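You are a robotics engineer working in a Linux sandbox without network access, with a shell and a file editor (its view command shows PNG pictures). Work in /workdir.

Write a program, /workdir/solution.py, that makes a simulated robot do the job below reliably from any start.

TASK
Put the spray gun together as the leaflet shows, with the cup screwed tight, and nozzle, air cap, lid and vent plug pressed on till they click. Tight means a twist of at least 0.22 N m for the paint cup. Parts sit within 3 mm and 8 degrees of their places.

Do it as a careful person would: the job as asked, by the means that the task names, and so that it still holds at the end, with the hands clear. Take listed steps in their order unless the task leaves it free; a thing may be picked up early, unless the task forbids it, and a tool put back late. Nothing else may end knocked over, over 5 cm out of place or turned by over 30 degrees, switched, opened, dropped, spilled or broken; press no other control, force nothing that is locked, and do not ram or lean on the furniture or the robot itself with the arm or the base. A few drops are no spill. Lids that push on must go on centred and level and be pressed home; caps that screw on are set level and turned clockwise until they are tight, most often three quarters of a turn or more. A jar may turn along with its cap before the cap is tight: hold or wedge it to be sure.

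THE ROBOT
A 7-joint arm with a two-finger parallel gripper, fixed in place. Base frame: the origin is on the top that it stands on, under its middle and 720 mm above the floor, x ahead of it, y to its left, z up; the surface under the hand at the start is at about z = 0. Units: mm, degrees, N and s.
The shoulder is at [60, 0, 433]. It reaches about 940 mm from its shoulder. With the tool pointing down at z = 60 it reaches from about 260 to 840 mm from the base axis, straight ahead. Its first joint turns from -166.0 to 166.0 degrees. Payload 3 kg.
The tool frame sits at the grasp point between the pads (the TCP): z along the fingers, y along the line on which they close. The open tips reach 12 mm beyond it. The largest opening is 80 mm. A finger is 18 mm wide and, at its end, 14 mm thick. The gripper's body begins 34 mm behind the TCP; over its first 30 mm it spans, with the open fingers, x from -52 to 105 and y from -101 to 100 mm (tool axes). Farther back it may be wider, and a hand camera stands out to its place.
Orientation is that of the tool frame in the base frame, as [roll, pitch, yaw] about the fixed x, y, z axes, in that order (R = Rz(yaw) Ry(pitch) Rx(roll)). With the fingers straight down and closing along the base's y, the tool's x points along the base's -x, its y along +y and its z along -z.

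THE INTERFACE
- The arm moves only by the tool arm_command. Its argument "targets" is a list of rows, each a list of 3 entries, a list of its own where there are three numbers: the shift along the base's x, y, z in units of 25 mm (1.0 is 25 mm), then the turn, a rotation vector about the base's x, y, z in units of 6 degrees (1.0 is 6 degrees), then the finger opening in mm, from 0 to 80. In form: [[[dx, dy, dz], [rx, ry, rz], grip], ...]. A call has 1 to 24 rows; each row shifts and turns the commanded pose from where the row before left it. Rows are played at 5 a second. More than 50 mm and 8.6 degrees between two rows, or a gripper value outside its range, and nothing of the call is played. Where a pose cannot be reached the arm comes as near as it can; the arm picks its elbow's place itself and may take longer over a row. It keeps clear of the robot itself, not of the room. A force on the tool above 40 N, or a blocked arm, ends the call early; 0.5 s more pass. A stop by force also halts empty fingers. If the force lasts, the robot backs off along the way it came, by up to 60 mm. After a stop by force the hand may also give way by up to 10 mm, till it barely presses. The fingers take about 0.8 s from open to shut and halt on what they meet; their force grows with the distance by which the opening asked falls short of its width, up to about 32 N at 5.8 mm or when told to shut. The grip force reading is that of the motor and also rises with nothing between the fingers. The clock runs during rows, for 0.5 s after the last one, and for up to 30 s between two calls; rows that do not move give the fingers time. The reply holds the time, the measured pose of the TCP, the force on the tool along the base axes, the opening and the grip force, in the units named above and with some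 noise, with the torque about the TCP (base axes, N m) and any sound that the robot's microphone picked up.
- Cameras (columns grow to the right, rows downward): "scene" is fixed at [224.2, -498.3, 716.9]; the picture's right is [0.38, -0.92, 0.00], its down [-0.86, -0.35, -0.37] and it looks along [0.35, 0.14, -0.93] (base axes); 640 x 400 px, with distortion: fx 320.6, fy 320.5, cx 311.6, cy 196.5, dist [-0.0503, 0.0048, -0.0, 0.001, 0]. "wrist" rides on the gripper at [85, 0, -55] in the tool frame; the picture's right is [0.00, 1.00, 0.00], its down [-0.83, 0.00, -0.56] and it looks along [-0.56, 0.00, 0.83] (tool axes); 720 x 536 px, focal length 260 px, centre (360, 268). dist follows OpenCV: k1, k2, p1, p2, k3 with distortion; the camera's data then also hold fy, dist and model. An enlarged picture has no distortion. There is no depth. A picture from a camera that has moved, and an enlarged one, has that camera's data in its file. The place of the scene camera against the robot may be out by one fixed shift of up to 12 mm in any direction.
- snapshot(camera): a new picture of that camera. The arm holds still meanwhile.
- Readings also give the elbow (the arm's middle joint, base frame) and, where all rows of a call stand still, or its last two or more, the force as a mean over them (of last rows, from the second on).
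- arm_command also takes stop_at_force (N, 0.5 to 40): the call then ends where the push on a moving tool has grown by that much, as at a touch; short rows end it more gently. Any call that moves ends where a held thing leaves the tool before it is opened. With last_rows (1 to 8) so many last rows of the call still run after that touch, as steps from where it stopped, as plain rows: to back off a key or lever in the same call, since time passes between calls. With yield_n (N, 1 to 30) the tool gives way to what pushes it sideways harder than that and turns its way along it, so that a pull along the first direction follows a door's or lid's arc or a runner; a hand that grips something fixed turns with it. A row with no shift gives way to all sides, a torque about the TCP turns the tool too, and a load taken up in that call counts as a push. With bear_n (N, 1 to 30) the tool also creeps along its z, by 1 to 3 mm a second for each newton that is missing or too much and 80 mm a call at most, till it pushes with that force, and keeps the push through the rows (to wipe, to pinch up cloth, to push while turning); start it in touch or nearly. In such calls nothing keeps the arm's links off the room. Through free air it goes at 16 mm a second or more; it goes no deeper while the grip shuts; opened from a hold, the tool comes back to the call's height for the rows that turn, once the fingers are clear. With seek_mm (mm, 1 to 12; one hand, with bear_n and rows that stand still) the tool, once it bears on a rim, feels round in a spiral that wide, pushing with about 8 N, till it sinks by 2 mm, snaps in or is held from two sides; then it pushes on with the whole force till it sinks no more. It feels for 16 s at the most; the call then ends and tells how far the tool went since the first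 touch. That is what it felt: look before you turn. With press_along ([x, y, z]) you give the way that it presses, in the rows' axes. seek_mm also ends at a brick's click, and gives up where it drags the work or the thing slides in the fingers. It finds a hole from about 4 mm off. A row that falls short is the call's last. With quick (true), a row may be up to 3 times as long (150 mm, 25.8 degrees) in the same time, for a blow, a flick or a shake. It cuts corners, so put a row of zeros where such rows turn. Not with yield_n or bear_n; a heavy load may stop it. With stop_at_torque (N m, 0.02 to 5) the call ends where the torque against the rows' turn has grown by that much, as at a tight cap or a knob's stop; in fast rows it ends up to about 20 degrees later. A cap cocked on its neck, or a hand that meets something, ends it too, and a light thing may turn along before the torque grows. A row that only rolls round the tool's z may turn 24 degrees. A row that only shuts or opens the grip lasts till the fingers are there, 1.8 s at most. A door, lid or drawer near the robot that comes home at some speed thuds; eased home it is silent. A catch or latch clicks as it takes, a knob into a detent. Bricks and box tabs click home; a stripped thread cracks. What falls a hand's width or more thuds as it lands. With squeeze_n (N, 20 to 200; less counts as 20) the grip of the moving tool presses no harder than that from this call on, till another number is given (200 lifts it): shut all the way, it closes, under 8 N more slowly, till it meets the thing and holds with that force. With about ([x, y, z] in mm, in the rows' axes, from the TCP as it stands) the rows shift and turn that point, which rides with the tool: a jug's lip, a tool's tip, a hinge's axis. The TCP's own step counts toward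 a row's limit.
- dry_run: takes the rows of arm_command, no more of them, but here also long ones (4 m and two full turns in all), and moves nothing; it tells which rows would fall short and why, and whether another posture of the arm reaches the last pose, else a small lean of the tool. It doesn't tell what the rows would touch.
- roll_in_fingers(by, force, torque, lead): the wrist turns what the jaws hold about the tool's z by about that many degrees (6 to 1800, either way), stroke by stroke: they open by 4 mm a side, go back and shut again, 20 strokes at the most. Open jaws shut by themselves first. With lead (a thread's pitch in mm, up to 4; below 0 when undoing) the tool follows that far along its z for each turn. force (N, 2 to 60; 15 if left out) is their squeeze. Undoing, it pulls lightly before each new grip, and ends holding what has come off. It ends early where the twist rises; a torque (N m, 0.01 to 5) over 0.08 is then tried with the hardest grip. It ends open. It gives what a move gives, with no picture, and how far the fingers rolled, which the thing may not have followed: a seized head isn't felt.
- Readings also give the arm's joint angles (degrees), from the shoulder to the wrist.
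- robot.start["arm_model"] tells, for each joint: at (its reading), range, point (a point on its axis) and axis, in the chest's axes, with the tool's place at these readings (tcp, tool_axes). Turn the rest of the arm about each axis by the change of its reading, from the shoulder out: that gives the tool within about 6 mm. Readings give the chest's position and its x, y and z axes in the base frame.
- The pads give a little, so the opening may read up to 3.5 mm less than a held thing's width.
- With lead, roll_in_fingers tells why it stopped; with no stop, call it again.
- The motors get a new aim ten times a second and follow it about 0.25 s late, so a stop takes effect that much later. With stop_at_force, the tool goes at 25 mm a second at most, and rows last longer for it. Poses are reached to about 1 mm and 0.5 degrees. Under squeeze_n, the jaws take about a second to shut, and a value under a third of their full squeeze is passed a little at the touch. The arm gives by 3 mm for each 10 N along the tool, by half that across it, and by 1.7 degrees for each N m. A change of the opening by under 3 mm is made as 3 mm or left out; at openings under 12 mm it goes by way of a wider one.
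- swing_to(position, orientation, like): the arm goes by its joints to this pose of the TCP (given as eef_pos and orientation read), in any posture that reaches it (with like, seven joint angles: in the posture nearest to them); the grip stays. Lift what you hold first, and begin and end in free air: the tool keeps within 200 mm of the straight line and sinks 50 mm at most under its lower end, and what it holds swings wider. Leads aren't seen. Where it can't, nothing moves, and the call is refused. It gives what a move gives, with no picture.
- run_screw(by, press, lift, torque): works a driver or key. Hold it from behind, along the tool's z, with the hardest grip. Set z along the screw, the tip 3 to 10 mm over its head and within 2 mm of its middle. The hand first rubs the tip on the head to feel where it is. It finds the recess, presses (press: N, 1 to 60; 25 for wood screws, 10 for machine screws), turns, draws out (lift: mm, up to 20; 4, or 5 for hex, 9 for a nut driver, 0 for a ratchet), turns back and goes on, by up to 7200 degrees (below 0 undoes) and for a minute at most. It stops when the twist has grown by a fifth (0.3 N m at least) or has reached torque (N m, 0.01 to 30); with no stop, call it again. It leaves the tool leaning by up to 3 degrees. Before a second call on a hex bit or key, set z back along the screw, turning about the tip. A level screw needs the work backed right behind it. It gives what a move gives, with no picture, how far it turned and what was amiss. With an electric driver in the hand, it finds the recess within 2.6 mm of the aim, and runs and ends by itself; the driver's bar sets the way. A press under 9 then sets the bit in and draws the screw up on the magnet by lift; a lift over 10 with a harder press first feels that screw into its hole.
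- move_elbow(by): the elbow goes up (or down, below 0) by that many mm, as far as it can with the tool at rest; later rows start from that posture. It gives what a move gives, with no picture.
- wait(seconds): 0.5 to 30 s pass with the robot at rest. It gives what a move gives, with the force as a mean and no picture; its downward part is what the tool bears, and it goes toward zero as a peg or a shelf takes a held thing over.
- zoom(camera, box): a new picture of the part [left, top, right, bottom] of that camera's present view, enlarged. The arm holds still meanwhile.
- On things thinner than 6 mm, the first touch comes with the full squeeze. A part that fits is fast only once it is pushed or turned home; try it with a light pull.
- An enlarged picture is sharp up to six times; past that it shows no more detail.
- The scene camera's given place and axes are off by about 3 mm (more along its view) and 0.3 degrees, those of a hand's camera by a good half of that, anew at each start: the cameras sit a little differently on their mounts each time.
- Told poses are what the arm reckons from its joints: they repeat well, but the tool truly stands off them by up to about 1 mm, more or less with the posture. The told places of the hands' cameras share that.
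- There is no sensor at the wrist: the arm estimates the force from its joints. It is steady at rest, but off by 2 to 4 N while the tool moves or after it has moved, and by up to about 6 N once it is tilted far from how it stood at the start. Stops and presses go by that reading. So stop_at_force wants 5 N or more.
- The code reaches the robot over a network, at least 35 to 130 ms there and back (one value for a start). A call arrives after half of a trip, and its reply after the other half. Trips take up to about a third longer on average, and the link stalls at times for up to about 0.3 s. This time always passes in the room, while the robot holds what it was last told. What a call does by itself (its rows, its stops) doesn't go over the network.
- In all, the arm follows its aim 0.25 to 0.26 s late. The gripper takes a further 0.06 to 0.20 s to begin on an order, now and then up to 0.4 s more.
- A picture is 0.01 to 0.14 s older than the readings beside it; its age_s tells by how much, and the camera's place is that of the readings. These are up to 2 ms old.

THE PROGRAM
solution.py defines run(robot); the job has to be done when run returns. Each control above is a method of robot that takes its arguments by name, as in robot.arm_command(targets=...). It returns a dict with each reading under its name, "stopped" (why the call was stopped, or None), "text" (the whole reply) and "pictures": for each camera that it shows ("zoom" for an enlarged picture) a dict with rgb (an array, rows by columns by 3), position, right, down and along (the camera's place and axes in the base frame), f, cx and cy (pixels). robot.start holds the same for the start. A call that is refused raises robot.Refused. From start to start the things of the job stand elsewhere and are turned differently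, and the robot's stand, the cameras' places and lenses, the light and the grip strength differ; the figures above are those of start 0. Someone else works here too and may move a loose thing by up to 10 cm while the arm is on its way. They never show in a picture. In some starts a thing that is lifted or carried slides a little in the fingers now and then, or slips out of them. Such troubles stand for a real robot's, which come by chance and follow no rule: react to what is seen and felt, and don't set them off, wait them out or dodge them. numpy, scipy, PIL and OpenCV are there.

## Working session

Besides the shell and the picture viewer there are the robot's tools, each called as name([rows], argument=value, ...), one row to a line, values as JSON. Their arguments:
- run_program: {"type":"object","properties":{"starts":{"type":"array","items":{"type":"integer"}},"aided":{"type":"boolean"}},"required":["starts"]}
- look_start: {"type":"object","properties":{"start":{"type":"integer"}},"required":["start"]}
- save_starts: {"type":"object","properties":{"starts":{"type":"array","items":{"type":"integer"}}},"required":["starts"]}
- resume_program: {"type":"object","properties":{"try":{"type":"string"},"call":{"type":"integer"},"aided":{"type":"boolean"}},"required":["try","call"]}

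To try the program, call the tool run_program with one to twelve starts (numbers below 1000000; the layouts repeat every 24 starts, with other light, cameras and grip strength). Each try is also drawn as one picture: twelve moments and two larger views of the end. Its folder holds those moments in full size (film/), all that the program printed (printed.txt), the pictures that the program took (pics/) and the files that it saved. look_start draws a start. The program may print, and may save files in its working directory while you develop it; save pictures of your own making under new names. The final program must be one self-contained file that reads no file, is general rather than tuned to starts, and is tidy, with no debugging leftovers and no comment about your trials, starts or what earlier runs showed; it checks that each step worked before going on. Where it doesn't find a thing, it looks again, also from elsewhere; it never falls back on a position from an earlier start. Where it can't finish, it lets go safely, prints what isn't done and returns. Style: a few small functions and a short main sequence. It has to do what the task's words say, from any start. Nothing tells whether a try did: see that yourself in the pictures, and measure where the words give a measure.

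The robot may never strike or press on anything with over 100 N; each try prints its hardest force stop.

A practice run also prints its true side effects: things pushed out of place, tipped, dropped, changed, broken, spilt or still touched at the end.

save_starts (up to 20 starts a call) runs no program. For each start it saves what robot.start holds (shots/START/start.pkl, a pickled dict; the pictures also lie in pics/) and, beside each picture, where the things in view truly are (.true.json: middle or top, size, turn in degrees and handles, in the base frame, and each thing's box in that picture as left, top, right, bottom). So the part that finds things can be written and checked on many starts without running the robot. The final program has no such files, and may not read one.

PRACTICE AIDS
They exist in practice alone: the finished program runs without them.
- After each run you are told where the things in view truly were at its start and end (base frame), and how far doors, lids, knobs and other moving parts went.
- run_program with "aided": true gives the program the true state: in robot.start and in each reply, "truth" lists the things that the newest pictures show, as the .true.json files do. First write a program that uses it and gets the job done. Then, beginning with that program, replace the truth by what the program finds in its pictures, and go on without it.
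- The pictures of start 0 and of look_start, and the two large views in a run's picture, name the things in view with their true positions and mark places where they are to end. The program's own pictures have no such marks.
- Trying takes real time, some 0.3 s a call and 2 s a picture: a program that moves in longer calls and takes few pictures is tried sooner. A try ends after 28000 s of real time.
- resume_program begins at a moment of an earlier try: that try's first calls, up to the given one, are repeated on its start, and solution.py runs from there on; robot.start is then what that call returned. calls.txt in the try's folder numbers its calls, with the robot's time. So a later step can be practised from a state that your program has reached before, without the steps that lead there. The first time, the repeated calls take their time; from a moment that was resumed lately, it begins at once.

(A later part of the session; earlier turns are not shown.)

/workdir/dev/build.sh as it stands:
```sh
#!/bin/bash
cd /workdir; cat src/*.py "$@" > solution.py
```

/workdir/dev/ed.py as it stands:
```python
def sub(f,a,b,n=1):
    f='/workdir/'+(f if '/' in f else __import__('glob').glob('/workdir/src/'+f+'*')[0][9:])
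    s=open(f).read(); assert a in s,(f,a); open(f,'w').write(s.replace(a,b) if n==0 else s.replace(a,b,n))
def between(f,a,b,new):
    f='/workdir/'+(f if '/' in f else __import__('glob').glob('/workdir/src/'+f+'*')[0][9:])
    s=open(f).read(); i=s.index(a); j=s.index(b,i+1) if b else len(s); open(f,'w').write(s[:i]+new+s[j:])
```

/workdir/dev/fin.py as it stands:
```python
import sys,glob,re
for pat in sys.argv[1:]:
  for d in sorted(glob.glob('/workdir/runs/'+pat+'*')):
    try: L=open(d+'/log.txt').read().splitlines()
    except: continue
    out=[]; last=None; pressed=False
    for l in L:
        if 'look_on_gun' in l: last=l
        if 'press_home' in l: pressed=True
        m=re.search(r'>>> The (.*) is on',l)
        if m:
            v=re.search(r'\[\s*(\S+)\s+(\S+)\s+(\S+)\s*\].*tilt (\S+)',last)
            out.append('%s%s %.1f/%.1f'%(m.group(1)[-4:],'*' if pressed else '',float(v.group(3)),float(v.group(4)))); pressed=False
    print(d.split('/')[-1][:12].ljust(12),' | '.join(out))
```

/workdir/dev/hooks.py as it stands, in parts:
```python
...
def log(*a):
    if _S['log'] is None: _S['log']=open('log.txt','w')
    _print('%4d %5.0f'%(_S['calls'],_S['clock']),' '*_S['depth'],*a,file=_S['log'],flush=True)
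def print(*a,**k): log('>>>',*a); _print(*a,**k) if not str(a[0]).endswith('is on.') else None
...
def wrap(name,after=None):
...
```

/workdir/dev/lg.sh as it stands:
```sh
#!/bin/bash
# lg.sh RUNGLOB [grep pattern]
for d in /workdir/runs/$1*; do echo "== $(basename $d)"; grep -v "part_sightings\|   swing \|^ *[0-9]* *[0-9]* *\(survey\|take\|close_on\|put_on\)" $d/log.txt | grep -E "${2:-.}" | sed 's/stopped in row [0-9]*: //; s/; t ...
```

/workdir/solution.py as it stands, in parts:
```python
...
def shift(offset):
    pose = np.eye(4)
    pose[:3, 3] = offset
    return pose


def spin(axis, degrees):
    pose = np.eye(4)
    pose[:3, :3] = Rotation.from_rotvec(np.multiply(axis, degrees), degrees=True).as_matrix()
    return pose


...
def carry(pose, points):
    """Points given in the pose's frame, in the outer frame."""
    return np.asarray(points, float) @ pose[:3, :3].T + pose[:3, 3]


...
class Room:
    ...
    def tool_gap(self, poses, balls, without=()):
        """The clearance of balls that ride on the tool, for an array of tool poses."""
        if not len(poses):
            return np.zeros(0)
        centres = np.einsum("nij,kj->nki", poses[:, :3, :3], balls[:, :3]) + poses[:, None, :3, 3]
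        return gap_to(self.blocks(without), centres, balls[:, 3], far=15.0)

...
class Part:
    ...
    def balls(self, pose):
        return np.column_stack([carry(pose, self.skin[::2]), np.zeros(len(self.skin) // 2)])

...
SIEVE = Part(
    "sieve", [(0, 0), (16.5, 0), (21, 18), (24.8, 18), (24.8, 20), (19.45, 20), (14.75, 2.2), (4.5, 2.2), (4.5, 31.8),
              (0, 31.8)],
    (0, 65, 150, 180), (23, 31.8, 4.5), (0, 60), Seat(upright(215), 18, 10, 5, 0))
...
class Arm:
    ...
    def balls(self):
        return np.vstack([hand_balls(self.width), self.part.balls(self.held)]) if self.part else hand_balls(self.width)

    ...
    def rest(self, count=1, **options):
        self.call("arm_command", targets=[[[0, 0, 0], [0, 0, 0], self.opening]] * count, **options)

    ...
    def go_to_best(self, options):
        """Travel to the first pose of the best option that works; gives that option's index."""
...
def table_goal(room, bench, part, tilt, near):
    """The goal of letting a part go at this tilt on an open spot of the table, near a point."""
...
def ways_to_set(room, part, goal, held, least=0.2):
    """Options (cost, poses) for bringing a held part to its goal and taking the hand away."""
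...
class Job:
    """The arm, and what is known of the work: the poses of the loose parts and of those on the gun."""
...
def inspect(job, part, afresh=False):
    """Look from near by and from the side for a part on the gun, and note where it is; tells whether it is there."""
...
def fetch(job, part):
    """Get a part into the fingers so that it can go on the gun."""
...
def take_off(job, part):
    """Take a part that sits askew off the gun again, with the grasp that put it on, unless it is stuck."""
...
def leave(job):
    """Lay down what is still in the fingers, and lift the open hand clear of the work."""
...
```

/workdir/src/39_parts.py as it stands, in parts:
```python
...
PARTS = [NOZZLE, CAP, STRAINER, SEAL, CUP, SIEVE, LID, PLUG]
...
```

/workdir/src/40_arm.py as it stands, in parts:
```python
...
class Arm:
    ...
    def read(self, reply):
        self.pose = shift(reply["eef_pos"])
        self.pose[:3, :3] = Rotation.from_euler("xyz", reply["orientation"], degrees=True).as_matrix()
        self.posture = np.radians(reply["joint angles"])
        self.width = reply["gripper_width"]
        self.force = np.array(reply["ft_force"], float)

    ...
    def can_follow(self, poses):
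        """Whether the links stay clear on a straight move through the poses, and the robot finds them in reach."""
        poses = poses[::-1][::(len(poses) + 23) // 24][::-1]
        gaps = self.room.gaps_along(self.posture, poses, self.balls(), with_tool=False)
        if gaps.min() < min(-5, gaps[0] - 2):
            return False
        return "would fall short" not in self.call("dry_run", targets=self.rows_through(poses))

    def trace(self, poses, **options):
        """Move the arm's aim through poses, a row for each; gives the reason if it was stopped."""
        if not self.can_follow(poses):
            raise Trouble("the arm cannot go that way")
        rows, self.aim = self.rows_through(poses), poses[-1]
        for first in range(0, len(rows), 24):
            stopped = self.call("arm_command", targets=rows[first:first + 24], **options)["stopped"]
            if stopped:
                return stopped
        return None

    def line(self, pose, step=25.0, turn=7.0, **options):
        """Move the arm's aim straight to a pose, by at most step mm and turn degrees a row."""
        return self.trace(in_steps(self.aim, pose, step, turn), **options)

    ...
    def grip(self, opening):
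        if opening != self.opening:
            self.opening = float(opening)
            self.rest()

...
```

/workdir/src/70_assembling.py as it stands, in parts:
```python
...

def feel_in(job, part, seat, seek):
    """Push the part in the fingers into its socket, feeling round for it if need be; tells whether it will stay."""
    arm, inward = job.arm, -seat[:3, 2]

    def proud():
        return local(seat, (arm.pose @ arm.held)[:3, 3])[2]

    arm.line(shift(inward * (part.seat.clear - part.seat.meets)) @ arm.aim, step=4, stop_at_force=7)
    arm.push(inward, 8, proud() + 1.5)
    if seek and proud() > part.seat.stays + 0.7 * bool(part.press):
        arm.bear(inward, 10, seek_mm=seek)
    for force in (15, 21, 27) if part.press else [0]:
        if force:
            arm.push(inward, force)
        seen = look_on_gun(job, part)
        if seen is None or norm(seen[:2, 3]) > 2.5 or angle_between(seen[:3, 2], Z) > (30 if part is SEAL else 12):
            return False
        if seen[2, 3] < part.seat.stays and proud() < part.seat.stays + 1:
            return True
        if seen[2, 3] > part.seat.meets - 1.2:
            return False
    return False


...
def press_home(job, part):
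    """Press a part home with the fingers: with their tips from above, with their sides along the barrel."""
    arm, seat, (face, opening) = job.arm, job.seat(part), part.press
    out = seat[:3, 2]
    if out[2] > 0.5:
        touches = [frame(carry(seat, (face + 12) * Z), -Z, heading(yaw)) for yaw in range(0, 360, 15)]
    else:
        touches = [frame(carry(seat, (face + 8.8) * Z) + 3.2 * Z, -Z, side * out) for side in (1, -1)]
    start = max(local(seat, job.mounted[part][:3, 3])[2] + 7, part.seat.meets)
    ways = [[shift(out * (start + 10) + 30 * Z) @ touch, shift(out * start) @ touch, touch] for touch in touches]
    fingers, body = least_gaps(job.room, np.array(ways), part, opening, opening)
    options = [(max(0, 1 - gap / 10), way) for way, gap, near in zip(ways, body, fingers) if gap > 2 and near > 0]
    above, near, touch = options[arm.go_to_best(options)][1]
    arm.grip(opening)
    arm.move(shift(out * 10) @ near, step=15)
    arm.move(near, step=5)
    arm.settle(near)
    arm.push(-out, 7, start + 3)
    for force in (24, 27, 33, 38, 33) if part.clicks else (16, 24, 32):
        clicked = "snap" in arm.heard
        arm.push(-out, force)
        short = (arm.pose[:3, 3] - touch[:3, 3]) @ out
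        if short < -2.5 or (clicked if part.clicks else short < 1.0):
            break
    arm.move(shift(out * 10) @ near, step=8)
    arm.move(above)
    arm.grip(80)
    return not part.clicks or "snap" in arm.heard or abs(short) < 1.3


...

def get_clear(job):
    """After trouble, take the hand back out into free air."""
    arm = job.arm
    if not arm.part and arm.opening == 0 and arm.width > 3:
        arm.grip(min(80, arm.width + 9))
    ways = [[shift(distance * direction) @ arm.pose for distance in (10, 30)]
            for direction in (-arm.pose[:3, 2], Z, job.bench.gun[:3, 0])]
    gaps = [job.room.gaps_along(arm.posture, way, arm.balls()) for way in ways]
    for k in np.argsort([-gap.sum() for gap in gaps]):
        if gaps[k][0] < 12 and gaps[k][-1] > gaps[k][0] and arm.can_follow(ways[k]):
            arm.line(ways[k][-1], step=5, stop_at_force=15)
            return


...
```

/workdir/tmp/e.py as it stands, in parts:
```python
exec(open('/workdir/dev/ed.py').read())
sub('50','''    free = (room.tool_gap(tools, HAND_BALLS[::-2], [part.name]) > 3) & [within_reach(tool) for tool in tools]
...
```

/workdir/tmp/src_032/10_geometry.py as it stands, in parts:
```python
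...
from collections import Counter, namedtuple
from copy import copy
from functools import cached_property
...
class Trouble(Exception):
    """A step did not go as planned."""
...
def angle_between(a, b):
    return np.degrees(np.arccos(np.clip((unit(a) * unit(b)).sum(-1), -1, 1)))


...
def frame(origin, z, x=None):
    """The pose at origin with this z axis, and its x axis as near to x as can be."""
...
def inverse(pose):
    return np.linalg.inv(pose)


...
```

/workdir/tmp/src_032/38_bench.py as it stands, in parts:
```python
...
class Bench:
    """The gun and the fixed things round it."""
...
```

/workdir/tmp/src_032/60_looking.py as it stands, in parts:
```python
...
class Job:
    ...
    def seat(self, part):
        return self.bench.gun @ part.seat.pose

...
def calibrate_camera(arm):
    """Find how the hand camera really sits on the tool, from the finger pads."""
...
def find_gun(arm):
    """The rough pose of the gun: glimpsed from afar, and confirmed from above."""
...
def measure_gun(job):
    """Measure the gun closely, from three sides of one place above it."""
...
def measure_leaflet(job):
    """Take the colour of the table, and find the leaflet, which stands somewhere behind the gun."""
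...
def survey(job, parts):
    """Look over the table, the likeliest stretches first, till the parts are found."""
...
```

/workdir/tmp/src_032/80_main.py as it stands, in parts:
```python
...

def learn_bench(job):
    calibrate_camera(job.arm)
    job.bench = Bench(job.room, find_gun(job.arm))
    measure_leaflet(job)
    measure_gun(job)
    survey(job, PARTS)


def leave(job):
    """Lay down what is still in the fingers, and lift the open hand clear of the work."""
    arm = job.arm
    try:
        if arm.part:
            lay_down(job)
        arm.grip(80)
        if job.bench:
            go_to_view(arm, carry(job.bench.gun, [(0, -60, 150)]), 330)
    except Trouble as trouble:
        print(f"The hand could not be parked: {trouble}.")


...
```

```bash
cd /workdir; cp -r src tmp/src_035; python3 - <<'E'
exec(open('/workdir/dev/ed.py').read())
sub('70','''def feel_in(job, part, seat, seek):''','''def straighten(arm, seat, tipped):
    """Turn the hand about the end of a part that has tipped in the fingers, till the part is in line with its seat."""
    arm.held = inverse(arm.pose) @ tipped
    arm.line(frame(tipped[:3, 3], seat[:3, 2], tipped[:3, 0]) @ inverse(arm.held), step=1, turn=2, stop_at_force=8)


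def feel_in(job, part, seat, seek):''')
sub('70','''            return False
        if seen[2, 3] < part.seat.stays and''','''            return False
        if part.clicks and angle_between(seen[:3, 2], Z) > 2.5:
            straighten(arm, seat, seat @ seen)
        if seen[2, 3] < part.seat.stays and''')
sub('70','''        if short < -2.5 or (clicked if part.clicks else short < 1.0):
            break
''','''        wedged = arm.width > opening + 4
        if wedged:
            arm.grip(min(80, arm.width + 9))
        if wedged or short < -2.5 or (clicked if part.clicks else short < 1.0):
            break
''')
sub('70','''            get_clear(job)
    raise''','''            with suppress(Trouble):
                get_clear(job)
    raise''')
sub('10','from copy import copy','from contextlib import suppress\nfrom copy import copy')
between('80','def learn_bench','def leave','''def learn_bench(job):
    """Find the gun and what stands round it, starting over if a look fails."""
    for _ in range(3):
        try:
            calibrate_camera(job.arm)
            job.bench = Bench(job.room, find_gun(job.arm))
            measure_leaflet(job)
            measure_gun(job)
            return
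        except Trouble as trouble:
            print(f"Trouble with the gun: {trouble}.")
    raise Trouble("the gun could not be made out")


''')
sub('80','''        learn_bench(job)
''','''        learn_bench(job)
        survey(job, PARTS)
''')
E
grep -h "stop_at_force': \(16\|24\|27\|32\|33\|38\)}" runs/03[0-5]*/log.txt | sed 's/.* w \([0-9.]*\) .*/\1/' | cut -d. -f1 | sort -n | uniq -c | tr '\n' ';'; cat src/45_finding.py; ls dev
```

```text
      2 1;     26 2;     46 3;      4 4;     28 13;     55 14;      6 21;     23 22;     13 23;      1 27;      3 33;# ---------------------------------------------------------------- finding things in pictures

# The shades of each thing. A shade obeys rules that weigh (redness, blueness, lightness, 1) against the table.
COLOURS = {
    "gun": [[(-3, 3, 0, -2.2), (0, 6, 0, -2.2)]],
    "leaflet": [[(0, 16, -2.5, -1.2), (0, 0, 4, 3.6)]],
    "nozzle": [[(0, -8, 1.8, -3.0), (-16, -8, 0, -0.2), (7, 1.8, 0, 1.0)]],
    "air cap": [[(4, 2, 0, -3.2)]],
    "strainer": [[(0, -6, 0, -2.4), (-9, -3, 0, -0.6), (6, 0, 0, 1.2)]],
    "seal": [[(-8, 0, 0, -1.6), (3.3, -10, 0, 0.6)]],
    "cup": [[(0, 18, -3.5, -1.3), (0, 0, 3, 2.7), (6, 0, 0, 2.0)]],
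    "sieve": [[(10, 5, 0, -1.6), (-4, 0, 0, 6.0)], [(0, -12, 3.5, -2.8), (12, 2.5, 0, -0.8)]],
    "lid": [[(0, 9, -2, -1.6), (0, 0, -4, -2.2), (5, 0, 0, 1.7), (-5, 0, 0, 2.2)]],
    "vent plug": [[(-8, 0, 0, -2.0), (-3.3, 10, 0, -0.4), (0, -8, 0, 3.6)]]}
Sighting = namedtuple("Sighting", "score pose share", defaults=[0.0])


def coloured(picture, part, shape, pose):
    """The share of a part's visible surface that has its colour in the picture."""
    points = shape.lathes[0].surface(part.radius / 6)
    points = carry(pose, points[shape.in_sight(points, local(pose, picture.eye))])
    columns, rows = picture.project(points[picture.shows(points)]).astype(int).T
    return (picture.likeness(COLOURS[part.name])[rows, columns] > 0).sum() / max(len(rows), 1)


def overlap(picture, part, pose, covers):
    """How well the area that a part fills at a pose agrees with the patch of its colour, from 0 to 1."""
    distance = norm(part.middle(pose) - picture.eye)
    shrink = max(1.0, picture.f * part.size / 20 / distance)
    seen = picture.likeness(COLOURS[part.name], shrink) > 0
    pixels = picture.project(carry(pose, part.cloud))
    columns, rows = np.minimum((pixels[picture.holds(pixels)] + 0.5) / shrink, np.array(seen.shape[::-1]) - 1).astype(int).T
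    inside = np.zeros(seen.shape, np.uint8)
    inside[rows, columns] = 1
    inside = cv2.morphologyEx(inside, cv2.MORPH_CLOSE, np.ones((3, 3), np.uint8))
    rows, columns = np.nonzero(cv2.dilate(inside, np.ones((13, 13), np.uint8)))
    rays = picture.rays((np.column_stack([columns, rows]) + 0.5) * shrink - 0.5)
    free = ~picture.hidden(picture.eye + distance * rays, covers)
    inside, seen = inside[rows, columns][free] > 0, seen[rows, columns][free]
    return (inside & seen).sum() / max((inside | seen).sum(), 1)


def sighting(picture, part, guess, slack, reach, covers, doubt=0.0, **options):
    """A part fitted to a picture from a guess, scored by its edges and its colour, less the doubt about the guess."""
    pose, share = fit(part.shape, guess, [picture], slack, reach, covers, **options)
    return Sighting(share + 0.5 * overlap(picture, part, pose, covers) - doubt, pose, share)


def best(sightings):
    return max(sightings, key=lambda seen: seen.score)


def match_outline(likeness, pixels):
    """Slide the area that the pixels fill over a likeness map; gives the best agreement and the shift to it."""
    rim, slide = 3, 12
    corner = pixels.min(0).round().astype(int) - rim
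    spots = pixels.round().astype(int) - corner
    inside = np.zeros(spots.max(0)[::-1] + rim + 1, np.uint8)
    inside[spots[:, 1], spots[:, 0]] = 1
    inside = cv2.morphologyEx(inside, cv2.MORPH_CLOSE, np.ones((2, 2), np.uint8), anchor=(0, 0))
    around = cv2.dilate(inside, np.ones((2 * rim - 1, 2 * rim - 1), np.uint8)) - inside
    template = (0.55 * inside / inside.sum() - 0.45 * around / around.sum()).astype(np.float32)
    move = np.array([[1, 0, slide - corner[0]], [0, 1, slide - corner[1]]], float)
    window = cv2.warpAffine(likeness, move, np.array(inside.shape[::-1]) + 2 * slide)
    _, score, _, where = cv2.minMaxLoc(cv2.matchTemplate(window, template, cv2.TM_CCORR))
    return score, np.array(where) - slide


def colour_matches(picture, name, cloud, size, poses, height_at, free, shrink):
    """Lay a thing in the given poses over the patches of its colour; for each patch, its best sightings.

    cloud is its coloured surface, size its rough radius; height_at gives the height of what it would rest on.
    """
    likeness = picture.likeness(COLOURS[name], shrink)
    likeness *= cv2.resize(free.astype(np.float32), likeness.shape[::-1], interpolation=cv2.INTER_AREA)
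    patches = cv2.GaussianBlur(np.maximum(likeness, 0), (0, 0), 6)
    rows, columns = np.nonzero((patches == cv2.dilate(patches, np.ones((15, 15)))) & (patches > 0.07))
    found = []
    for k in np.argsort(-patches[rows, columns])[:7]:
        patch, matches = (np.array([columns[k], rows[k]]) + 0.5) * shrink - 0.5, []
        for pose in poses:
            points = carry(pose, cloud)
            middle = points.mean(0)
            offset = picture.at_height(patch, height_at(patch, middle[2]) + middle[2]) - middle
            if not 3 < picture.f * size / norm(offset + middle - picture.eye) / shrink < 40:
                break
            score, slid = match_outline(likeness, (picture.project(points + offset) + 0.5) / shrink - 0.5)
            pixel = patch + slid * shrink
            offset = picture.at_height(pixel, height_at(pixel, middle[2]) + middle[2]) - middle
            matches.append(Sighting(score, shift(offset) @ pose))
        found.append(sorted(matches, key=lambda match: -match.score))
    return sorted((matches for matches in found if matches), key=lambda matches: -matches[0].score)


def pixel_grid(picture, step=4):
    columns, rows = np.meshgrid(*(np.arange(step / 2, size, step) for size in picture.rgb.shape[1::-1]))
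    return np.dstack([columns, rows])


def gun_sightings(picture):
    """The places and headings at which the gun may stand in a picture, the likeliest first."""
    handle = carry(shift((-56, 0, 120)) @ spin(Y, 14), grid(np.arange(-13, 14, 2), (-10, 0, 10), np.arange(-90, 0, 2)))
    cloud = np.vstack([lathe.surface(2.0) for lathe in GUN.lathes] + [handle])
    cloud = cloud[(cloud[:, 0] > -78) & (cloud[:, 0] < 38) & (cloud[:, 2] < 147)]
    pixels = pixel_grid(picture)
    free = picture.rays(pixels)[..., 2] < -0.25
    shrink = max(1.0, picture.f / norm(picture.at_height(np.array(picture.rgb.shape[1::-1]) / 2, 110) - picture.eye) / 0.5)
    poses = [spin(Z, angle) for angle in range(0, 360, 10)]
    return colour_matches(picture, "gun", cloud, 30, poses, lambda pixel, height: 0.0, free, shrink)


def alike(one, other):
    return (abs(one[2, 2] - other[2, 2]) < 0.01 and angle_between(one[:3, 0], other[:3, 0]) < 40)


def confirmed(matches, shape, picture, slack, reach, covers=()):
    """The sighting that does best when its colour match is joined by a fit of its edges."""
    tried = []
    for match in matches:
        if match.score > matches[0].score - 0.15 and len(tried) < 9 and not any(alike(match.pose, other.pose) for other in tried):
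            tried.append(match)
    fitted = [(match.score, *fit(shape, match.pose, [picture], slack, reach, covers)) for match in tried]
    return best(Sighting((score + 2 * share) / 3, pose, share) for score, pose, share in fitted)


def with_horns(picture, pose):
    """The pose of the air cap, rolled about its axis to where the picture shows its horns; None if it doesn't."""
    def agreement(roll):
        _, offsets, strengths, scales = edge_evidence(picture, HORNS, pose @ spin(Z, roll), 1.0, ())
        near = np.exp(-0.5 * (offsets / np.hypot(0.35, 0.6 / scales)[:, None]) ** 2)
        return (strengths * near).max(1).sum() / max(len(scales), 80)

    rough = max(range(-90, 90, 5), key=agreement)
    roll = max(range(rough - 4, rough + 5), key=agreement)
    return pose @ spin(Z, roll) if agreement(roll) > 0.4 else None


def part_sightings(picture, part, bench, covers):
    """The poses in which a part may lie on the bench in a picture, the likeliest first."""
    pixels = pixel_grid(picture)
    points = picture.at_height(pixels, 35.0).reshape(-1, 3)
    free = (bench.on_table(points) & ~picture.hidden(points, covers)).reshape(pixels.shape[:2])
    if not free.any():
        return []
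    shrink = max(1.0, picture.f * part.size / np.median(norm(points[free.ravel()] - picture.eye)) / 11)
    poses = [spin(Z, angle) @ part.lying(tilt) for tilt in part.tilts for angle in range(0, 360 if tilt % 180 else 1, 15)]

    def height_at(pixel, middle):
        return next(z for z in (26, 18, 5, 0) if bench.height_under(picture.at_height(pixel, z + middle)) >= z)

    found = colour_matches(picture, part.name, part.cloud[::2], part.size, poses, height_at, free, shrink)
    found = [confirmed(matches, part.shape, picture, (3, 3, 0.5, 2, 2, 8), 0.3 * part.size, covers)
             for matches in found[:3] if matches[0].score > 0.3]
    return sorted(found, key=lambda seen: -seen.score)


LEAFLET_SLOPE = spin(X, -27)


def find_leaflet(picture, gun):
    """The pose of the middle of the leaflet's foot, from its white edges against the table, and how well they match."""
    pixels = pixel_grid(picture)
    free = ~picture.hidden(picture.at_height(pixels, 0.0).reshape(-1, 3)).reshape(pixels.shape[:2])
    likeness = picture.likeness(COLOURS["leaflet"]) * cv2.resize(free.astype(np.float32), picture.rgb.shape[1::-1])
    edge = np.vstack([grid(np.linspace(-200, 200, 24), [0], [4]), grid([-210, 210], [0], np.linspace(15, 150, 8))])
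    inward = np.where(edge[:, 2:] < 5, Z, -np.sign(edge[:, :1]) * X)
    points = carry(LEAFLET_SLOPE, np.array([edge + 6 * inward, edge - 7 * inward]))
    spots = grid(np.arange(-200, 201, 6), np.arange(60, 330, 4), [0])
    found = []
    for angle in range(-24, 25, 2):
        placed = carry(gun, spots[:, None, None] + carry(spin(Z, angle), points))
        pixels = picture.project(placed).reshape(len(spots), -1, 2).astype(np.float32)
        inside, outside = np.split(cv2.remap(likeness, pixels, None, cv2.INTER_LINEAR), 2, axis=1)
        scores = (inside - outside).mean(1) / 2
        found.append(Sighting(scores.max(), gun @ shift(spots[scores.argmax()]) @ spin(Z, angle)))
    return best(found)


base.py
build.sh
bundle.py
collect.py
collect2.py
ed.py
exp.py
expbase.py
fin.py
hooks.py
ins.py
kin.py
leaflet.png
leaftab.py
lg.sh
lib.py
meas.py
mos.py
probe.py
sh.py
sheet.py
snaps.py
src_v1
src_v2
tile.py
truthtab.py
x1.py
x2.py
```

```bash
cd /workdir; cat > tmp/stressA.py <<'E'

def run(robot):
    job = Job(robot); arm = job.arm
    learn_bench(job); survey(job, PARTS)
    rng = np.random.default_rng(int(abs(job.bench.gun[0, 3]) * 10))
    part = SIEVE
    for k in range(6):
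        ok = False
        for attempt in range(6):
            try:
                fetch(job, part); ok = True; break
            except Trouble as t:
                print('fetch trouble', t)
                with suppress(Trouble): get_clear(job)
        print('FETCH', k, ok, attempt)
        if not ok or k == 5: break
        try:
            goal = table_goal(job.room, job.bench, part, 0, carry(job.bench.gun, (0, -120, 0)))
            tilt = rng.uniform(120, 180)
            poses = np.array([shift(goal.poses[0][:3, 3] + 90 * Z) @ spin(Z, yaw) @ spin(Y, t) @ spin(Z, roll) for yaw in range(0, 360, 30) for roll in (0, 180) for t in (tilt, 125, 110)])
            opts = ways_to_set(job.room, part, goal._replace(poses=poses), arm.held)
            opts = [(c * 0.1 + (180 - angle_between((p[2] @ arm.held)[:3, 2], Z)) / 10, p[:1]) for c, p in opts]
            arm.go_to_best(opts)
            print('dropping at tilt', angle_between((arm.pose @ arm.held)[:3, 2], Z))
        except Trouble as t:
            print('drop trouble', t)
        arm.part = None; arm.grip(80); arm.rest(4)
    leave(job)
E
dev/build.sh dev/hooks.py tmp/stressA.py; python3 -c "import ast;ast.parse(open('solution.py').read())"
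```

```text
(no output)
```

run_program(starts=[0,13,15], aided=true)

```text
start 0: the program ran to its end; ended at 228 s after 224 calls; force stops 0; side effects: none; picture: runs/036_start0/film.png
truly, at the start (base frame, mm): paint strainer middle [429.0, -421.0, 19.0], turned -170.0 degrees; cup seal middle [756.0, -261.0, 21.0], turned -162.0 degrees; cup sieve middle [350.0, -178.0, 16.0], turned 41.0 degrees; fluid nozzle middle [237.0, -277.0, 28.0], turned -90.0 degrees; air cap middle [161.0, -278.0, 35.0], turned 0.0 degrees; paint cup middle [479.0, -192.0, 24.0], turned -36.0 degrees; cup lid middle [88.0, -389.0, 18.0], turned -118.0 degrees; vent plug middle [508.0, -394.0, 8.0], turned -63.0 degrees; spray gun leaflet middle [399.0, -564.0, 133.0], turned 178.0 degrees
truly, at the end (base frame, mm): paint strainer middle [429.0, -421.0, 19.0], turned -170.0 degrees; cup seal middle [756.0, -261.0, 21.0], turned -162.0 degrees; cup sieve middle [550.0, -18.0, 16.0], turned 35.0 degrees; fluid nozzle middle [237.0, -277.0, 28.0], turned -90.0 degrees; air cap middle [161.0, -278.0, 35.0], turned 0.0 degrees; paint cup middle [479.0, -192.0, 24.0], turned -36.0 degrees; cup lid middle [88.0, -389.0, 18.0], turned -118.0 degrees; vent plug middle [508.0, -394.0, 8.0], turned -63.0 degrees; spray gun leaflet middle [399.0, -564.0, 133.0], turned 178.0 degrees
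FETCH 0 True 0
drop trouble out of reach
FETCH 1 True 0
drop trouble out of reach
FETCH 2 True 0
drop trouble out of reach
FETCH 3 True 0
drop trouble out of reach
FETCH 4 True 0
drop trouble out of reach
FETCH 5 True 0

start 13: the program ran to its end; ended at 230 s after 230 calls; force stops 0; side effects: none; picture: runs/036_start13/film.png
truly, at the start (base frame, mm): paint strainer middle [342.0, -109.0, 19.0], turned -67.0 degrees; cup seal middle [309.0, 87.0, 29.0], turned 45.0 degrees; cup sieve middle [490.0, 412.0, 16.0], turned 178.0 degrees; fluid nozzle middle [626.0, 453.0, 28.0], turned 135.0 degrees; air cap middle [680.0, 508.0, 35.0], turned -135.0 degrees; paint cup middle [488.0, 162.0, 24.0], turned -24.0 degrees; cup lid middle [742.0, 343.0, 18.0], turned 52.0 degrees; vent plug middle [352.0, 350.0, 8.0], turned 9.0 degrees
truly, at the end (base frame, mm): paint strainer middle [342.0, -109.0, 19.0], turned -67.0 degrees; cup seal middle [309.0, 87.0, 29.0], turned 45.0 degrees; cup sieve middle [508.0, 3.0, 16.0], turned -178.0 degrees; fluid nozzle middle [626.0, 453.0, 28.0], turned 135.0 degrees; air cap middle [680.0, 508.0, 35.0], turned -135.0 degrees; paint cup middle [488.0, 162.0, 24.0], turned -24.0 degrees; cup lid middle [742.0, 343.0, 18.0], turned 52.0 degrees; vent plug middle [352.0, 350.0, 8.0], turned 9.0 degrees
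FETCH 0 True 0
drop trouble out of reach
FETCH 1 True 0
drop trouble out of reach
FETCH 2 True 0
drop trouble out of reach
FETCH 3 True 0
drop trouble out of reach
FETCH 4 True 0
drop trouble out of reach
FETCH 5 True 0

start 15: the program ran to its end; ended at 211 s after 223 calls; force stops 0; side effects: none; picture: runs/036_start15/film.png
truly, at the start (base frame, mm): paint strainer middle [387.0, 149.0, 24.0], turned -13.0 degrees; cup seal middle [191.0, 97.0, 21.0], turned -8.0 degrees; cup sieve middle [576.0, 13.0, 16.0], turned -10.0 degrees; fluid nozzle middle [713.0, 127.0, 28.0], turned 90.0 degrees; air cap middle [790.0, 128.0, 35.0], turned 180.0 degrees; paint cup middle [487.0, 274.0, 24.0], turned -178.0 degrees; cup lid middle [590.0, 265.0, 18.0], turned 15.0 degrees; vent plug middle [493.0, 65.0, 8.0], turned -74.0 degrees; spray gun leaflet middle [426.0, 443.0, 133.0], turned -6.0 degrees
truly, at the end (base frame, mm): paint strainer middle [387.0, 149.0, 24.0], turned -13.0 degrees; cup seal middle [191.0, 97.0, 21.0], turned -8.0 degrees; cup sieve middle [601.0, -51.0, 16.0], turned -7.0 degrees; fluid nozzle middle [713.0, 127.0, 28.0], turned 90.0 degrees; air cap middle [790.0, 128.0, 35.0], turned 180.0 degrees; paint cup middle [487.0, 274.0, 24.0], turned -178.0 degrees; cup lid middle [590.0, 265.0, 18.0], turned 15.0 degrees; vent plug middle [493.0, 65.0, 8.0], turned -74.0 degrees; spray gun leaflet middle [426.0, 443.0, 133.0], turned -6.0 degrees
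FETCH 0 True 0
drop trouble out of reach
FETCH 1 True 0
drop trouble out of reach
FETCH 2 True 0
drop trouble out of reach
FETCH 3 True 0
drop trouble out of reach
FETCH 4 True 0
drop trouble out of reach
FETCH 5 True 0
```

```bash
cd /workdir; python3 - <<'E'
s=open('tmp/stressA.py').read()
i=s.index("            tilt = rng"); j=s.index("            print('dropping")
s=s[:i]+'''            want = rng.uniform(100, 170)
            tools = np.array([shift(goal.poses[0][:3, 3] + h * Z) @ spin(Z, yaw) @ spin(Y, t) @ spin(X, 180) @ spin(Z, roll) for h in (130, 180) for yaw in range(0, 360, 30) for roll in (0, 90, 180, 270) for t in (75, 90, 105, 120)])
            gaps = job.room.tool_gap(tools, arm.balls())
            arm.go_to_best([(abs(want - angle_between((t @ arm.held)[:3, 2], Z)) / 10 + t[2, 3] / 100, [t]) for t, g in zip(tools, gaps) if g > 12])
'''+s[j:]
open('tmp/stressA.py','w').write(s)
E
dev/build.sh dev/hooks.py tmp/stressA.py; python3 -c "import ast;ast.parse(open('solution.py').read())"
```

```text
(no output)
```

run_program(starts=[0,13], aided=true)

```text
start 0: the program ran to its end; ended at 639 s after 475 calls; force stops 0; side effects: gun sieve on the floor; picture: runs/037_start0/film.png
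truly, at the start (base frame, mm): paint strainer middle [429.0, -421.0, 19.0], turned -170.0 degrees; cup seal middle [756.0, -261.0, 21.0], turned -162.0 degrees; cup sieve middle [350.0, -178.0, 16.0], turned 41.0 degrees; fluid nozzle middle [237.0, -277.0, 28.0], turned -90.0 degrees; air cap middle [161.0, -278.0, 35.0], turned 0.0 degrees; paint cup middle [479.0, -192.0, 24.0], turned -36.0 degrees; cup lid middle [88.0, -389.0, 18.0], turned -118.0 degrees; vent plug middle [508.0, -394.0, 8.0], turned -63.0 degrees; spray gun leaflet middle [399.0, -564.0, 133.0], turned 178.0 degrees
truly, at the end (base frame, mm): paint strainer middle [429.0, -421.0, 19.0], turned -170.0 degrees; cup seal middle [756.0, -261.0, 21.0], turned -162.0 degrees; cup sieve middle [169.0, 1030.0, -698.0], turned 172.0 degrees; fluid nozzle middle [237.0, -277.0, 28.0], turned -90.0 degrees; air cap middle [161.0, -278.0, 35.0], turned 0.0 degrees; paint cup middle [477.0, -194.0, 24.0], turned -30.0 degrees; cup lid middle [88.0, -389.0, 18.0], turned -118.0 degrees; vent plug middle [508.0, -394.0, 8.0], turned -63.0 degrees
FETCH 0 True 0
dropping at tilt 105.08316220098996
FETCH 1 True 0
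dropping at tilt 105.22159337509137
FETCH 2 True 0
dropping at tilt 105.6791911349719
fetch trouble it was not found
fetch trouble it was not found
fetch trouble it was not found
fetch trouble it was not found
fetch trouble it was not found
fetch trouble it was not found
FETCH 3 False 5

start 13: the program ran to its end; ended at 287 s after 271 calls; force stops 0; side effects: none; picture: runs/037_start13/film.png
truly, at the start (base frame, mm): paint strainer middle [342.0, -109.0, 19.0], turned -67.0 degrees; cup seal middle [309.0, 87.0, 29.0], turned 45.0 degrees; cup sieve middle [490.0, 412.0, 16.0], turned 178.0 degrees; fluid nozzle middle [626.0, 453.0, 28.0], turned 135.0 degrees; air cap middle [680.0, 508.0, 35.0], turned -135.0 degrees; paint cup middle [488.0, 162.0, 24.0], turned -24.0 degrees; cup lid middle [742.0, 343.0, 18.0], turned 52.0 degrees; vent plug middle [352.0, 350.0, 8.0], turned 9.0 degrees
truly, at the end (base frame, mm): paint strainer middle [342.0, -109.0, 19.0], turned -67.0 degrees; cup seal middle [309.0, 87.0, 29.0], turned 45.0 degrees; cup sieve middle [517.0, -22.0, 16.0], turned 24.0 degrees; fluid nozzle middle [626.0, 453.0, 28.0], turned 135.0 degrees; air cap middle [680.0, 508.0, 35.0], turned -135.0 degrees; paint cup middle [488.0, 162.0, 24.0], turned -24.0 degrees; cup lid middle [742.0, 343.0, 18.0], turned 52.0 degrees; vent plug middle [352.0, 350.0, 8.0], turned 9.0 degrees; spray gun leaflet middle [217.0, 483.0, 133.0], turned 38.0 degrees
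FETCH 0 True 0
dropping at tilt 105.51383996754541
FETCH 1 True 0
dropping at tilt 104.48184237664573
FETCH 2 True 0
dropping at tilt 105.1265351687014
FETCH 3 True 0
dropping at tilt 104.83606101163487
FETCH 4 True 0
dropping at tilt 113.04903588458407
FETCH 5 True 0
```

```bash
cd /workdir; dev/lg.sh 037 "choose_taking|FETCH|dropping|lay_down|push_clear|look_before|Trouble|heard" 170 | head -70
```

```text
== 037_start0
 28 27 choose_taking sieve direct c1.8 lean 0 tilt 0 open 12 held [0. 0. 35.] at [98. -120. 16.] 3.5s
 31 35 look_before_taking [-1.21 0.63 -0.02 -0.24 -0.09 0. ] 0.86 0.86 err [1.59 0.03 -0.05] v006_presieve 1.7s
 55 52 >>> FETCH 0 True 0
 59 60 >>> dropping at tilt 105.08316220098996
 60 62 . {} at [-120.16 -259.97 180.9 ] F [-1.2 -0.1 -0.7] w 79.9 ['heard: thud']
 64 66 choose_taking sieve direct c1.2 lean 0 tilt 1 open 12 held [0. 0. 35.] at [-106. -256. 16.] 0.3s
 67 71 look_before_taking [-0.39 -0.5 -0.01 -0.49 -0. -0.02] 0.86 0.87 err [0.51 -0.26 -0.1 ] v010_presieve 1.8s
 91 88 >>> FETCH 1 True 0
 93 94 >>> dropping at tilt 105.22159337509137
 94 95 . {} at [-119.96 -260.07 181.2 ] F [-2.2 0.2 -0.7] w 79.9 ['heard: thud']
 98 100 choose_taking sieve direct c3.8 lean 0 tilt 1 open 5 held [6. 0. 35.] at [-39. -154. 16.] 0.3s
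 101 104 look_before_taking [0.34 0.27 0. -0.14 -0.57 0.05] 0.80 0.80 err [0.71 -0.22 -0.09] v014_presieve 1.7s
 125 121 >>> FETCH 2 True 0
 128 128 >>> dropping at tilt 105.6791911349719
 129 129 . {} at [-119.96 -259.97 180.8 ] F [-0.7 -0.3 0.1] w 79.7 ['heard: thud, thud']
 130 131 . {} at [-119.96 -259.97 180.8 ] F [-0.8 -0.4 0.2] w 79.7 ['heard: thud']
 474 636 >>> FETCH 3 False 5
== 037_start13
 33 36 choose_taking sieve direct c2.0 lean 0 tilt 1 open 12 held [0. 0. 35.] at [88. 47. 16.] 1.8s
 37 45 look_before_taking [-0.06 -1.88 -0.03 -0.74 0.09 0.01] 0.84 0.84 err [0.69 -1.05 -0.11] v007_presieve 1.7s
 61 61 >>> FETCH 0 True 0
 65 70 >>> dropping at tilt 105.51383996754541
 66 71 . {} at [-200.24 -280.36 180.8 ] F [-4.1 -4.53 -2.3 ] w 79.6 ['heard: thud']
 70 76 choose_taking sieve direct c1.0 lean 0 tilt 0 open 12 held [0. -0. 35.] at [-230. -261. 16.] 0.2s
 73 81 look_before_taking [0.97 0.88 -0. 0.06 -0.04 -0.01] 0.86 0.86 err [1.41 0.11 -0.08] v011_presieve 1.8s
 91 95 >>> FETCH 1 True 0
 94 102 >>> dropping at tilt 104.48184237664573
 95 104 . {} at [-200.45 -280.58 180.7 ] F [-0.85 -2.12 -3.4 ] w 79.4 ['heard: thud']
 99 109 choose_taking sieve direct c1.2 lean 0 tilt 0 open 12 held [-0. 0. 35.] at [-221. -190. 16.] 2.3s
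 102 115 look_before_taking [0.31 0.59 -0. 0.09 0.14 -0.01] 0.87 0.87 err [0.94 0.7 -0.11] v015_presieve 1.7s
 122 129 >>> FETCH 2 True 0
 127 140 >>> dropping at tilt 105.1265351687014
 128 141 . {} at [-199.61 -279.16 181.7 ] F [-3.96 -2.55 -3.5 ] w 79.9 ['heard: thud']
 132 147 choose_taking sieve direct c1.0 lean 0 tilt 1 open 12 held [0. 0. 35.] at [-85. -285. 16.] 0.1s
 135 151 look_before_taking [0.03 1.25 0.01 -0.18 0.36 0.02] 0.84 0.85 err [0.84 -0.45 -0.1 ] v019_presieve 1.7s
 151 163 >>> FETCH 3 True 0
 154 170 >>> dropping at tilt 104.83606101163487
 155 172 . {} at [-200.52 -280.36 181.1 ] F [-1.55 -2.97 -1.6 ] w 79.6 ['heard: thud']
 159 177 choose_taking sieve direct c1.8 lean -8 tilt 8 open 12 held [-6.28 0. 35.56] at [-268. -129. 16.] 2.6s
 162 184 look_before_taking [0.77 0.85 0.01 0.27 -0.39 -0.03] 0.89 0.89 err [0.5 -0.2 -0.09] v023_presieve 1.6s
 182 198 >>> FETCH 4 True 0
 185 207 >>> dropping at tilt 113.04903588458407
 186 208 . {} at [-200.03 -280.15 181.1 ] F [-4.1 -3.11 -4.2 ] w 79.9 ['heard: thud']
 190 214 choose_taking sieve MOVE c9.2 lean -120 tilt 29 open 53 held [-19.99 0. -4.88] at [-163. -318. 16.] 2.9s
 194 224 look_before_taking [0.22 1.73 0.04 -0.08 -0.14 1.31] 0.86 0.87 err [0.63 -0.3 0.15] v027_presieve 1.6s
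 218 240 lay_down
 232 255 choose_taking sieve direct c1.0 lean -0 tilt 0 open 12 held [0. 0. 35.] at [-181. -286. 16.] 0.1s
 235 258 look_before_taking [-0.11 -0.21 -0. 0.04 -0.02 -0. ] 0.85 0.85 err [0.2 -0.62 -0.08] v031_presieve 1.7s
 259 274 >>> FETCH 5 True 0
 259 274 lay_down
```

```bash
cd /workdir; cat > tmp/stressB.py <<'E'

_tried = set()
def make_fast(job, part, _f=make_fast):
    if part not in _tried:
        _tried.add(part)
        if inspect(job, part):
            log('FORCED take_off', part.name)
            take_off(job, part)
            raise Trouble("forced")
    return _f(job, part)
wrap('take_off'); wrap('straighten')
E
dev/build.sh dev/hooks.py tmp/stressB.py; python3 -c "import ast;ast.parse(open('solution.py').read())"
```

```text
(no output)
```

run_program(starts=[111,13], aided=true)

```text
start 111: the program ran to its end; ended at 1200 s after 1147 calls; force stops 0; side effects: none; picture: runs/038_start111/film.png
truly, at the start (base frame, mm): paint strainer middle [387.0, 149.0, 24.0], turned -13.0 degrees; cup seal middle [191.0, 97.0, 21.0], turned -8.0 degrees; cup sieve middle [576.0, 13.0, 16.0], turned -10.0 degrees; fluid nozzle middle [713.0, 127.0, 28.0], turned 90.0 degrees; air cap middle [790.0, 128.0, 35.0], turned 180.0 degrees; paint cup middle [487.0, 274.0, 24.0], turned -178.0 degrees; cup lid middle [590.0, 265.0, 18.0], turned 15.0 degrees; vent plug middle [493.0, 65.0, 8.0], turned -74.0 degrees; spray gun leaflet middle [426.0, 443.0, 133.0], turned -6.0 degrees
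truly, at the end (base frame, mm): cup seal middle [500.0, 148.0, 149.0], turned -15.0 degrees; air cap middle [556.0, 148.0, 125.0], turned 87.0 degrees; paint cup middle [500.0, 148.0, 192.0], turned -74.0 degrees; cup lid middle [500.0, 148.0, 243.0], turned 11.0 degrees; vent plug middle [500.0, 148.0, 263.0], turned -89.0 degrees; spray gun leaflet middle [426.0, 443.0, 133.0], turned -6.0 degrees
Trouble with the nozzle: forced.
Trouble with the air cap: it is not in the fingers.
Trouble with the air cap: forced.
Trouble with the strainer: forced.
Trouble with the seal: forced.
Trouble with the cup: forced.
Trouble with the sieve: forced.
Trouble with the lid: forced.
Trouble with the vent plug: forced.

start 13: the program ran to its end; ended at 1031 s after 990 calls; force stops 1, the hardest at 40 N; side effects: none; picture: runs/038_start13/film.png
truly, at the start (base frame, mm): paint strainer middle [342.0, -109.0, 19.0], turned -67.0 degrees; cup seal middle [309.0, 87.0, 29.0], turned 45.0 degrees; cup sieve middle [490.0, 412.0, 16.0], turned 178.0 degrees; fluid nozzle middle [626.0, 453.0, 28.0], turned 135.0 degrees; air cap middle [680.0, 508.0, 35.0], turned -135.0 degrees; paint cup middle [488.0, 162.0, 24.0], turned -24.0 degrees; cup lid middle [742.0, 343.0, 18.0], turned 52.0 degrees; vent plug middle [352.0, 350.0, 8.0], turned 9.0 degrees
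truly, at the end (base frame, mm): cup seal middle [461.0, 318.0, 149.0], turned 45.0 degrees; air cap middle [500.0, 356.0, 125.0], turned 135.0 degrees; paint cup middle [461.0, 317.0, 192.0], turned -33.0 degrees; cup lid middle [461.0, 317.0, 243.0], turned 52.0 degrees; vent plug middle [461.0, 317.0, 263.0], turned -64.0 degrees; spray gun leaflet middle [217.0, 483.0, 133.0], turned 38.0 degrees
Trouble with the nozzle: forced.
Trouble with the air cap: forced.
Trouble with the strainer: forced.
Trouble with the seal: forced.
Trouble with the cup: forced.
Trouble with the sieve: forced.
Trouble with the lid: forced.
Trouble with the vent plug: forced.
```

```bash
cd /workdir; python3 dev/fin.py 038; for r in 038_start111 038_start13; do echo == $r; awk '/FORCED/{f=1} f{print} /Trouble.*forced/{f=0}' runs/$r/log.txt | grep -v "swing" | sed 's/stopped in row.*after the stop)[^[]*/S/; s/arm_command//; s/  */ /g' | grep -E "FORCED|\{" | cut -c1-130; grep -B4 -A8 straighten runs/$r/log.txt | grep -E "straighten|look_on_gun|stop_at" | sed 's/stopped in row.*after the stop)[^[]*/S/; s/arm_command//; s/  */ /g' | cut -c1-130; done; grep -A1 "with_horns" runs/038_start111/log.txt | grep -B1 "look_on_gun" | tail -4 | cut -c1-140
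```

```text
038_start111 zzle* -0.1/1.1 |  cap -0.8/0.4 | iner 0.2/1.1 | seal* -0.2/0.3 | cup -0.1/0.7 | ieve -1.0/0.1 | lid 0.4/0.2 | plug* -0.1/1.1
038_start13  zzle* 0.6/1.4 |  cap 0.0/0.4 | iner 0.5/0.6 | seal* -0.1/1.3 | cup -0.1/0.5 | ieve 0.2/0.1 | lid* 0.4/0.2 | plug* 0.5/1.1
== 038_start111
 89 91 FORCED take_off nozzle
 325 333 FORCED take_off air cap
 333 346 . {'stop_at_force': 25} at [109.89 -0.83 125.9 ] F [-1.51 -2.29 -0.1 ] w 33.4 ['heard: pop']
 432 435 FORCED take_off strainer
 538 537 FORCED take_off seal
 709 705 FORCED take_off cup
 824 893 FORCED take_off sieve
 927 989 FORCED take_off lid
 935 1003 . {'stop_at_force': 25} at [ -0.51 0.71 295.1 ] F [ 1.1 -0.6 -0.9] w 55.2 ['heard: pop']
1074 1125 FORCED take_off vent plug
1082 1139 . {'stop_at_force': 25} at [ 6.38 -3.92 317.6 ] F [-0. -0.4 0.5] w 14.8 ['heard: pop']
 77 79 . {'stop_at_force': 8} at [ 56.89 -0.92 132.6 ] F [ 2.09 -1.51 0.4 ] w 17.8 stopped in row 13: the force on the tool change
 79 82 . {'stop_at_force': 15} at [ 54.89 -1.01 134.4 ] F [ 1.09 -1.3 2.7 ] w 17.7 stopped in row 14: the force on the tool change
 81 83 look_on_gun [-0. -0.05 3.62] 0.77 col 0.61 HELD tilt 6.6 [ 4.81 -0.82 2. ] v013_onnozzle 0.5s
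 81 83 straighten
 89 91 look_on_gun [ 0.08 -0.18 4. ] 0.74 col 0.70 tilt 0.3 [ 4.81 -0.82 0. ] v014_onnozzle 0.3s
 122 118 . {'stop_at_force': 8} at [ 57.39 -0.92 131.6 ] F [ 1.5 -1.11 0.2 ] w 17.8 stopped in row 13: the force on the tool chang
 124 121 . {'stop_at_force': 15} at [ 55.19 -1.01 133.1 ] F [ 1.6 -0.61 0.9 ] w 17.8 stopped in row 13: the force on the tool chan
 126 122 look_on_gun [ 0.06 -0.05 3.57] 0.78 col 0.56 HELD tilt 4.2 [ 4.81 -0.82 1. ] v019_onnozzle 0.5s
 126 122 straighten
 134 128 look_on_gun [-0.17 -0.2 3.97] 0.71 col 0.66 tilt 0.7 [ 4.81 -0.82 0. ] v020_onnozzle 0.3s
 150 141 . {'stop_at_force': 7} at [ 70.79 -0.18 128.8 ] F [ 2.2 -1.21 2.2 ] w 13.9 stopped in row 12: the force on the tool chang
 152 145 . {'stop_at_force': 24} at [ 66.19 0.04 129.3 ] F [ 2.39 -1.51 -0.5 ] w 13.9 stopped in row 20: the force on the tool cha
 154 149 . {'stop_at_force': 27} at [ 66.19 -0.26 128.1 ] F [ 3.99 -2.22 -0.9 ] w 13.9 stopped in row 14: the force on the tool ch
== 038_start13
 87 86 FORCED take_off nozzle
 217 194 FORCED take_off air cap
 225 206 . {'stop_at_force': 25} at [110.53 1.35 126.7 ] F [-3.32 0.21 1.1 ] w 33.2 ['heard: pop']
 312 286 FORCED take_off strainer
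 399 384 FORCED take_off seal
 531 508 FORCED take_off cup
 648 709 FORCED take_off sieve
 750 798 FORCED take_off lid
 925 962 FORCED take_off vent plug
 362   367    look_on_gun [ 0.04  0.21 -1.36] 0.81 col 0.09 HELD tilt 0.3 [ 0.39 -0.82  0.  ] v053_onaircap 0.9s
--
 368   372   with_horns ('by 1', 'level -1.0') 0.2s
 368   372  look_on_gun [-0.02  0.04 -0.8 ] 0.79 col 0.24  tilt 0.4 [ 0.39 -0.82  0.  ] v054_onaircap 0.5s
```

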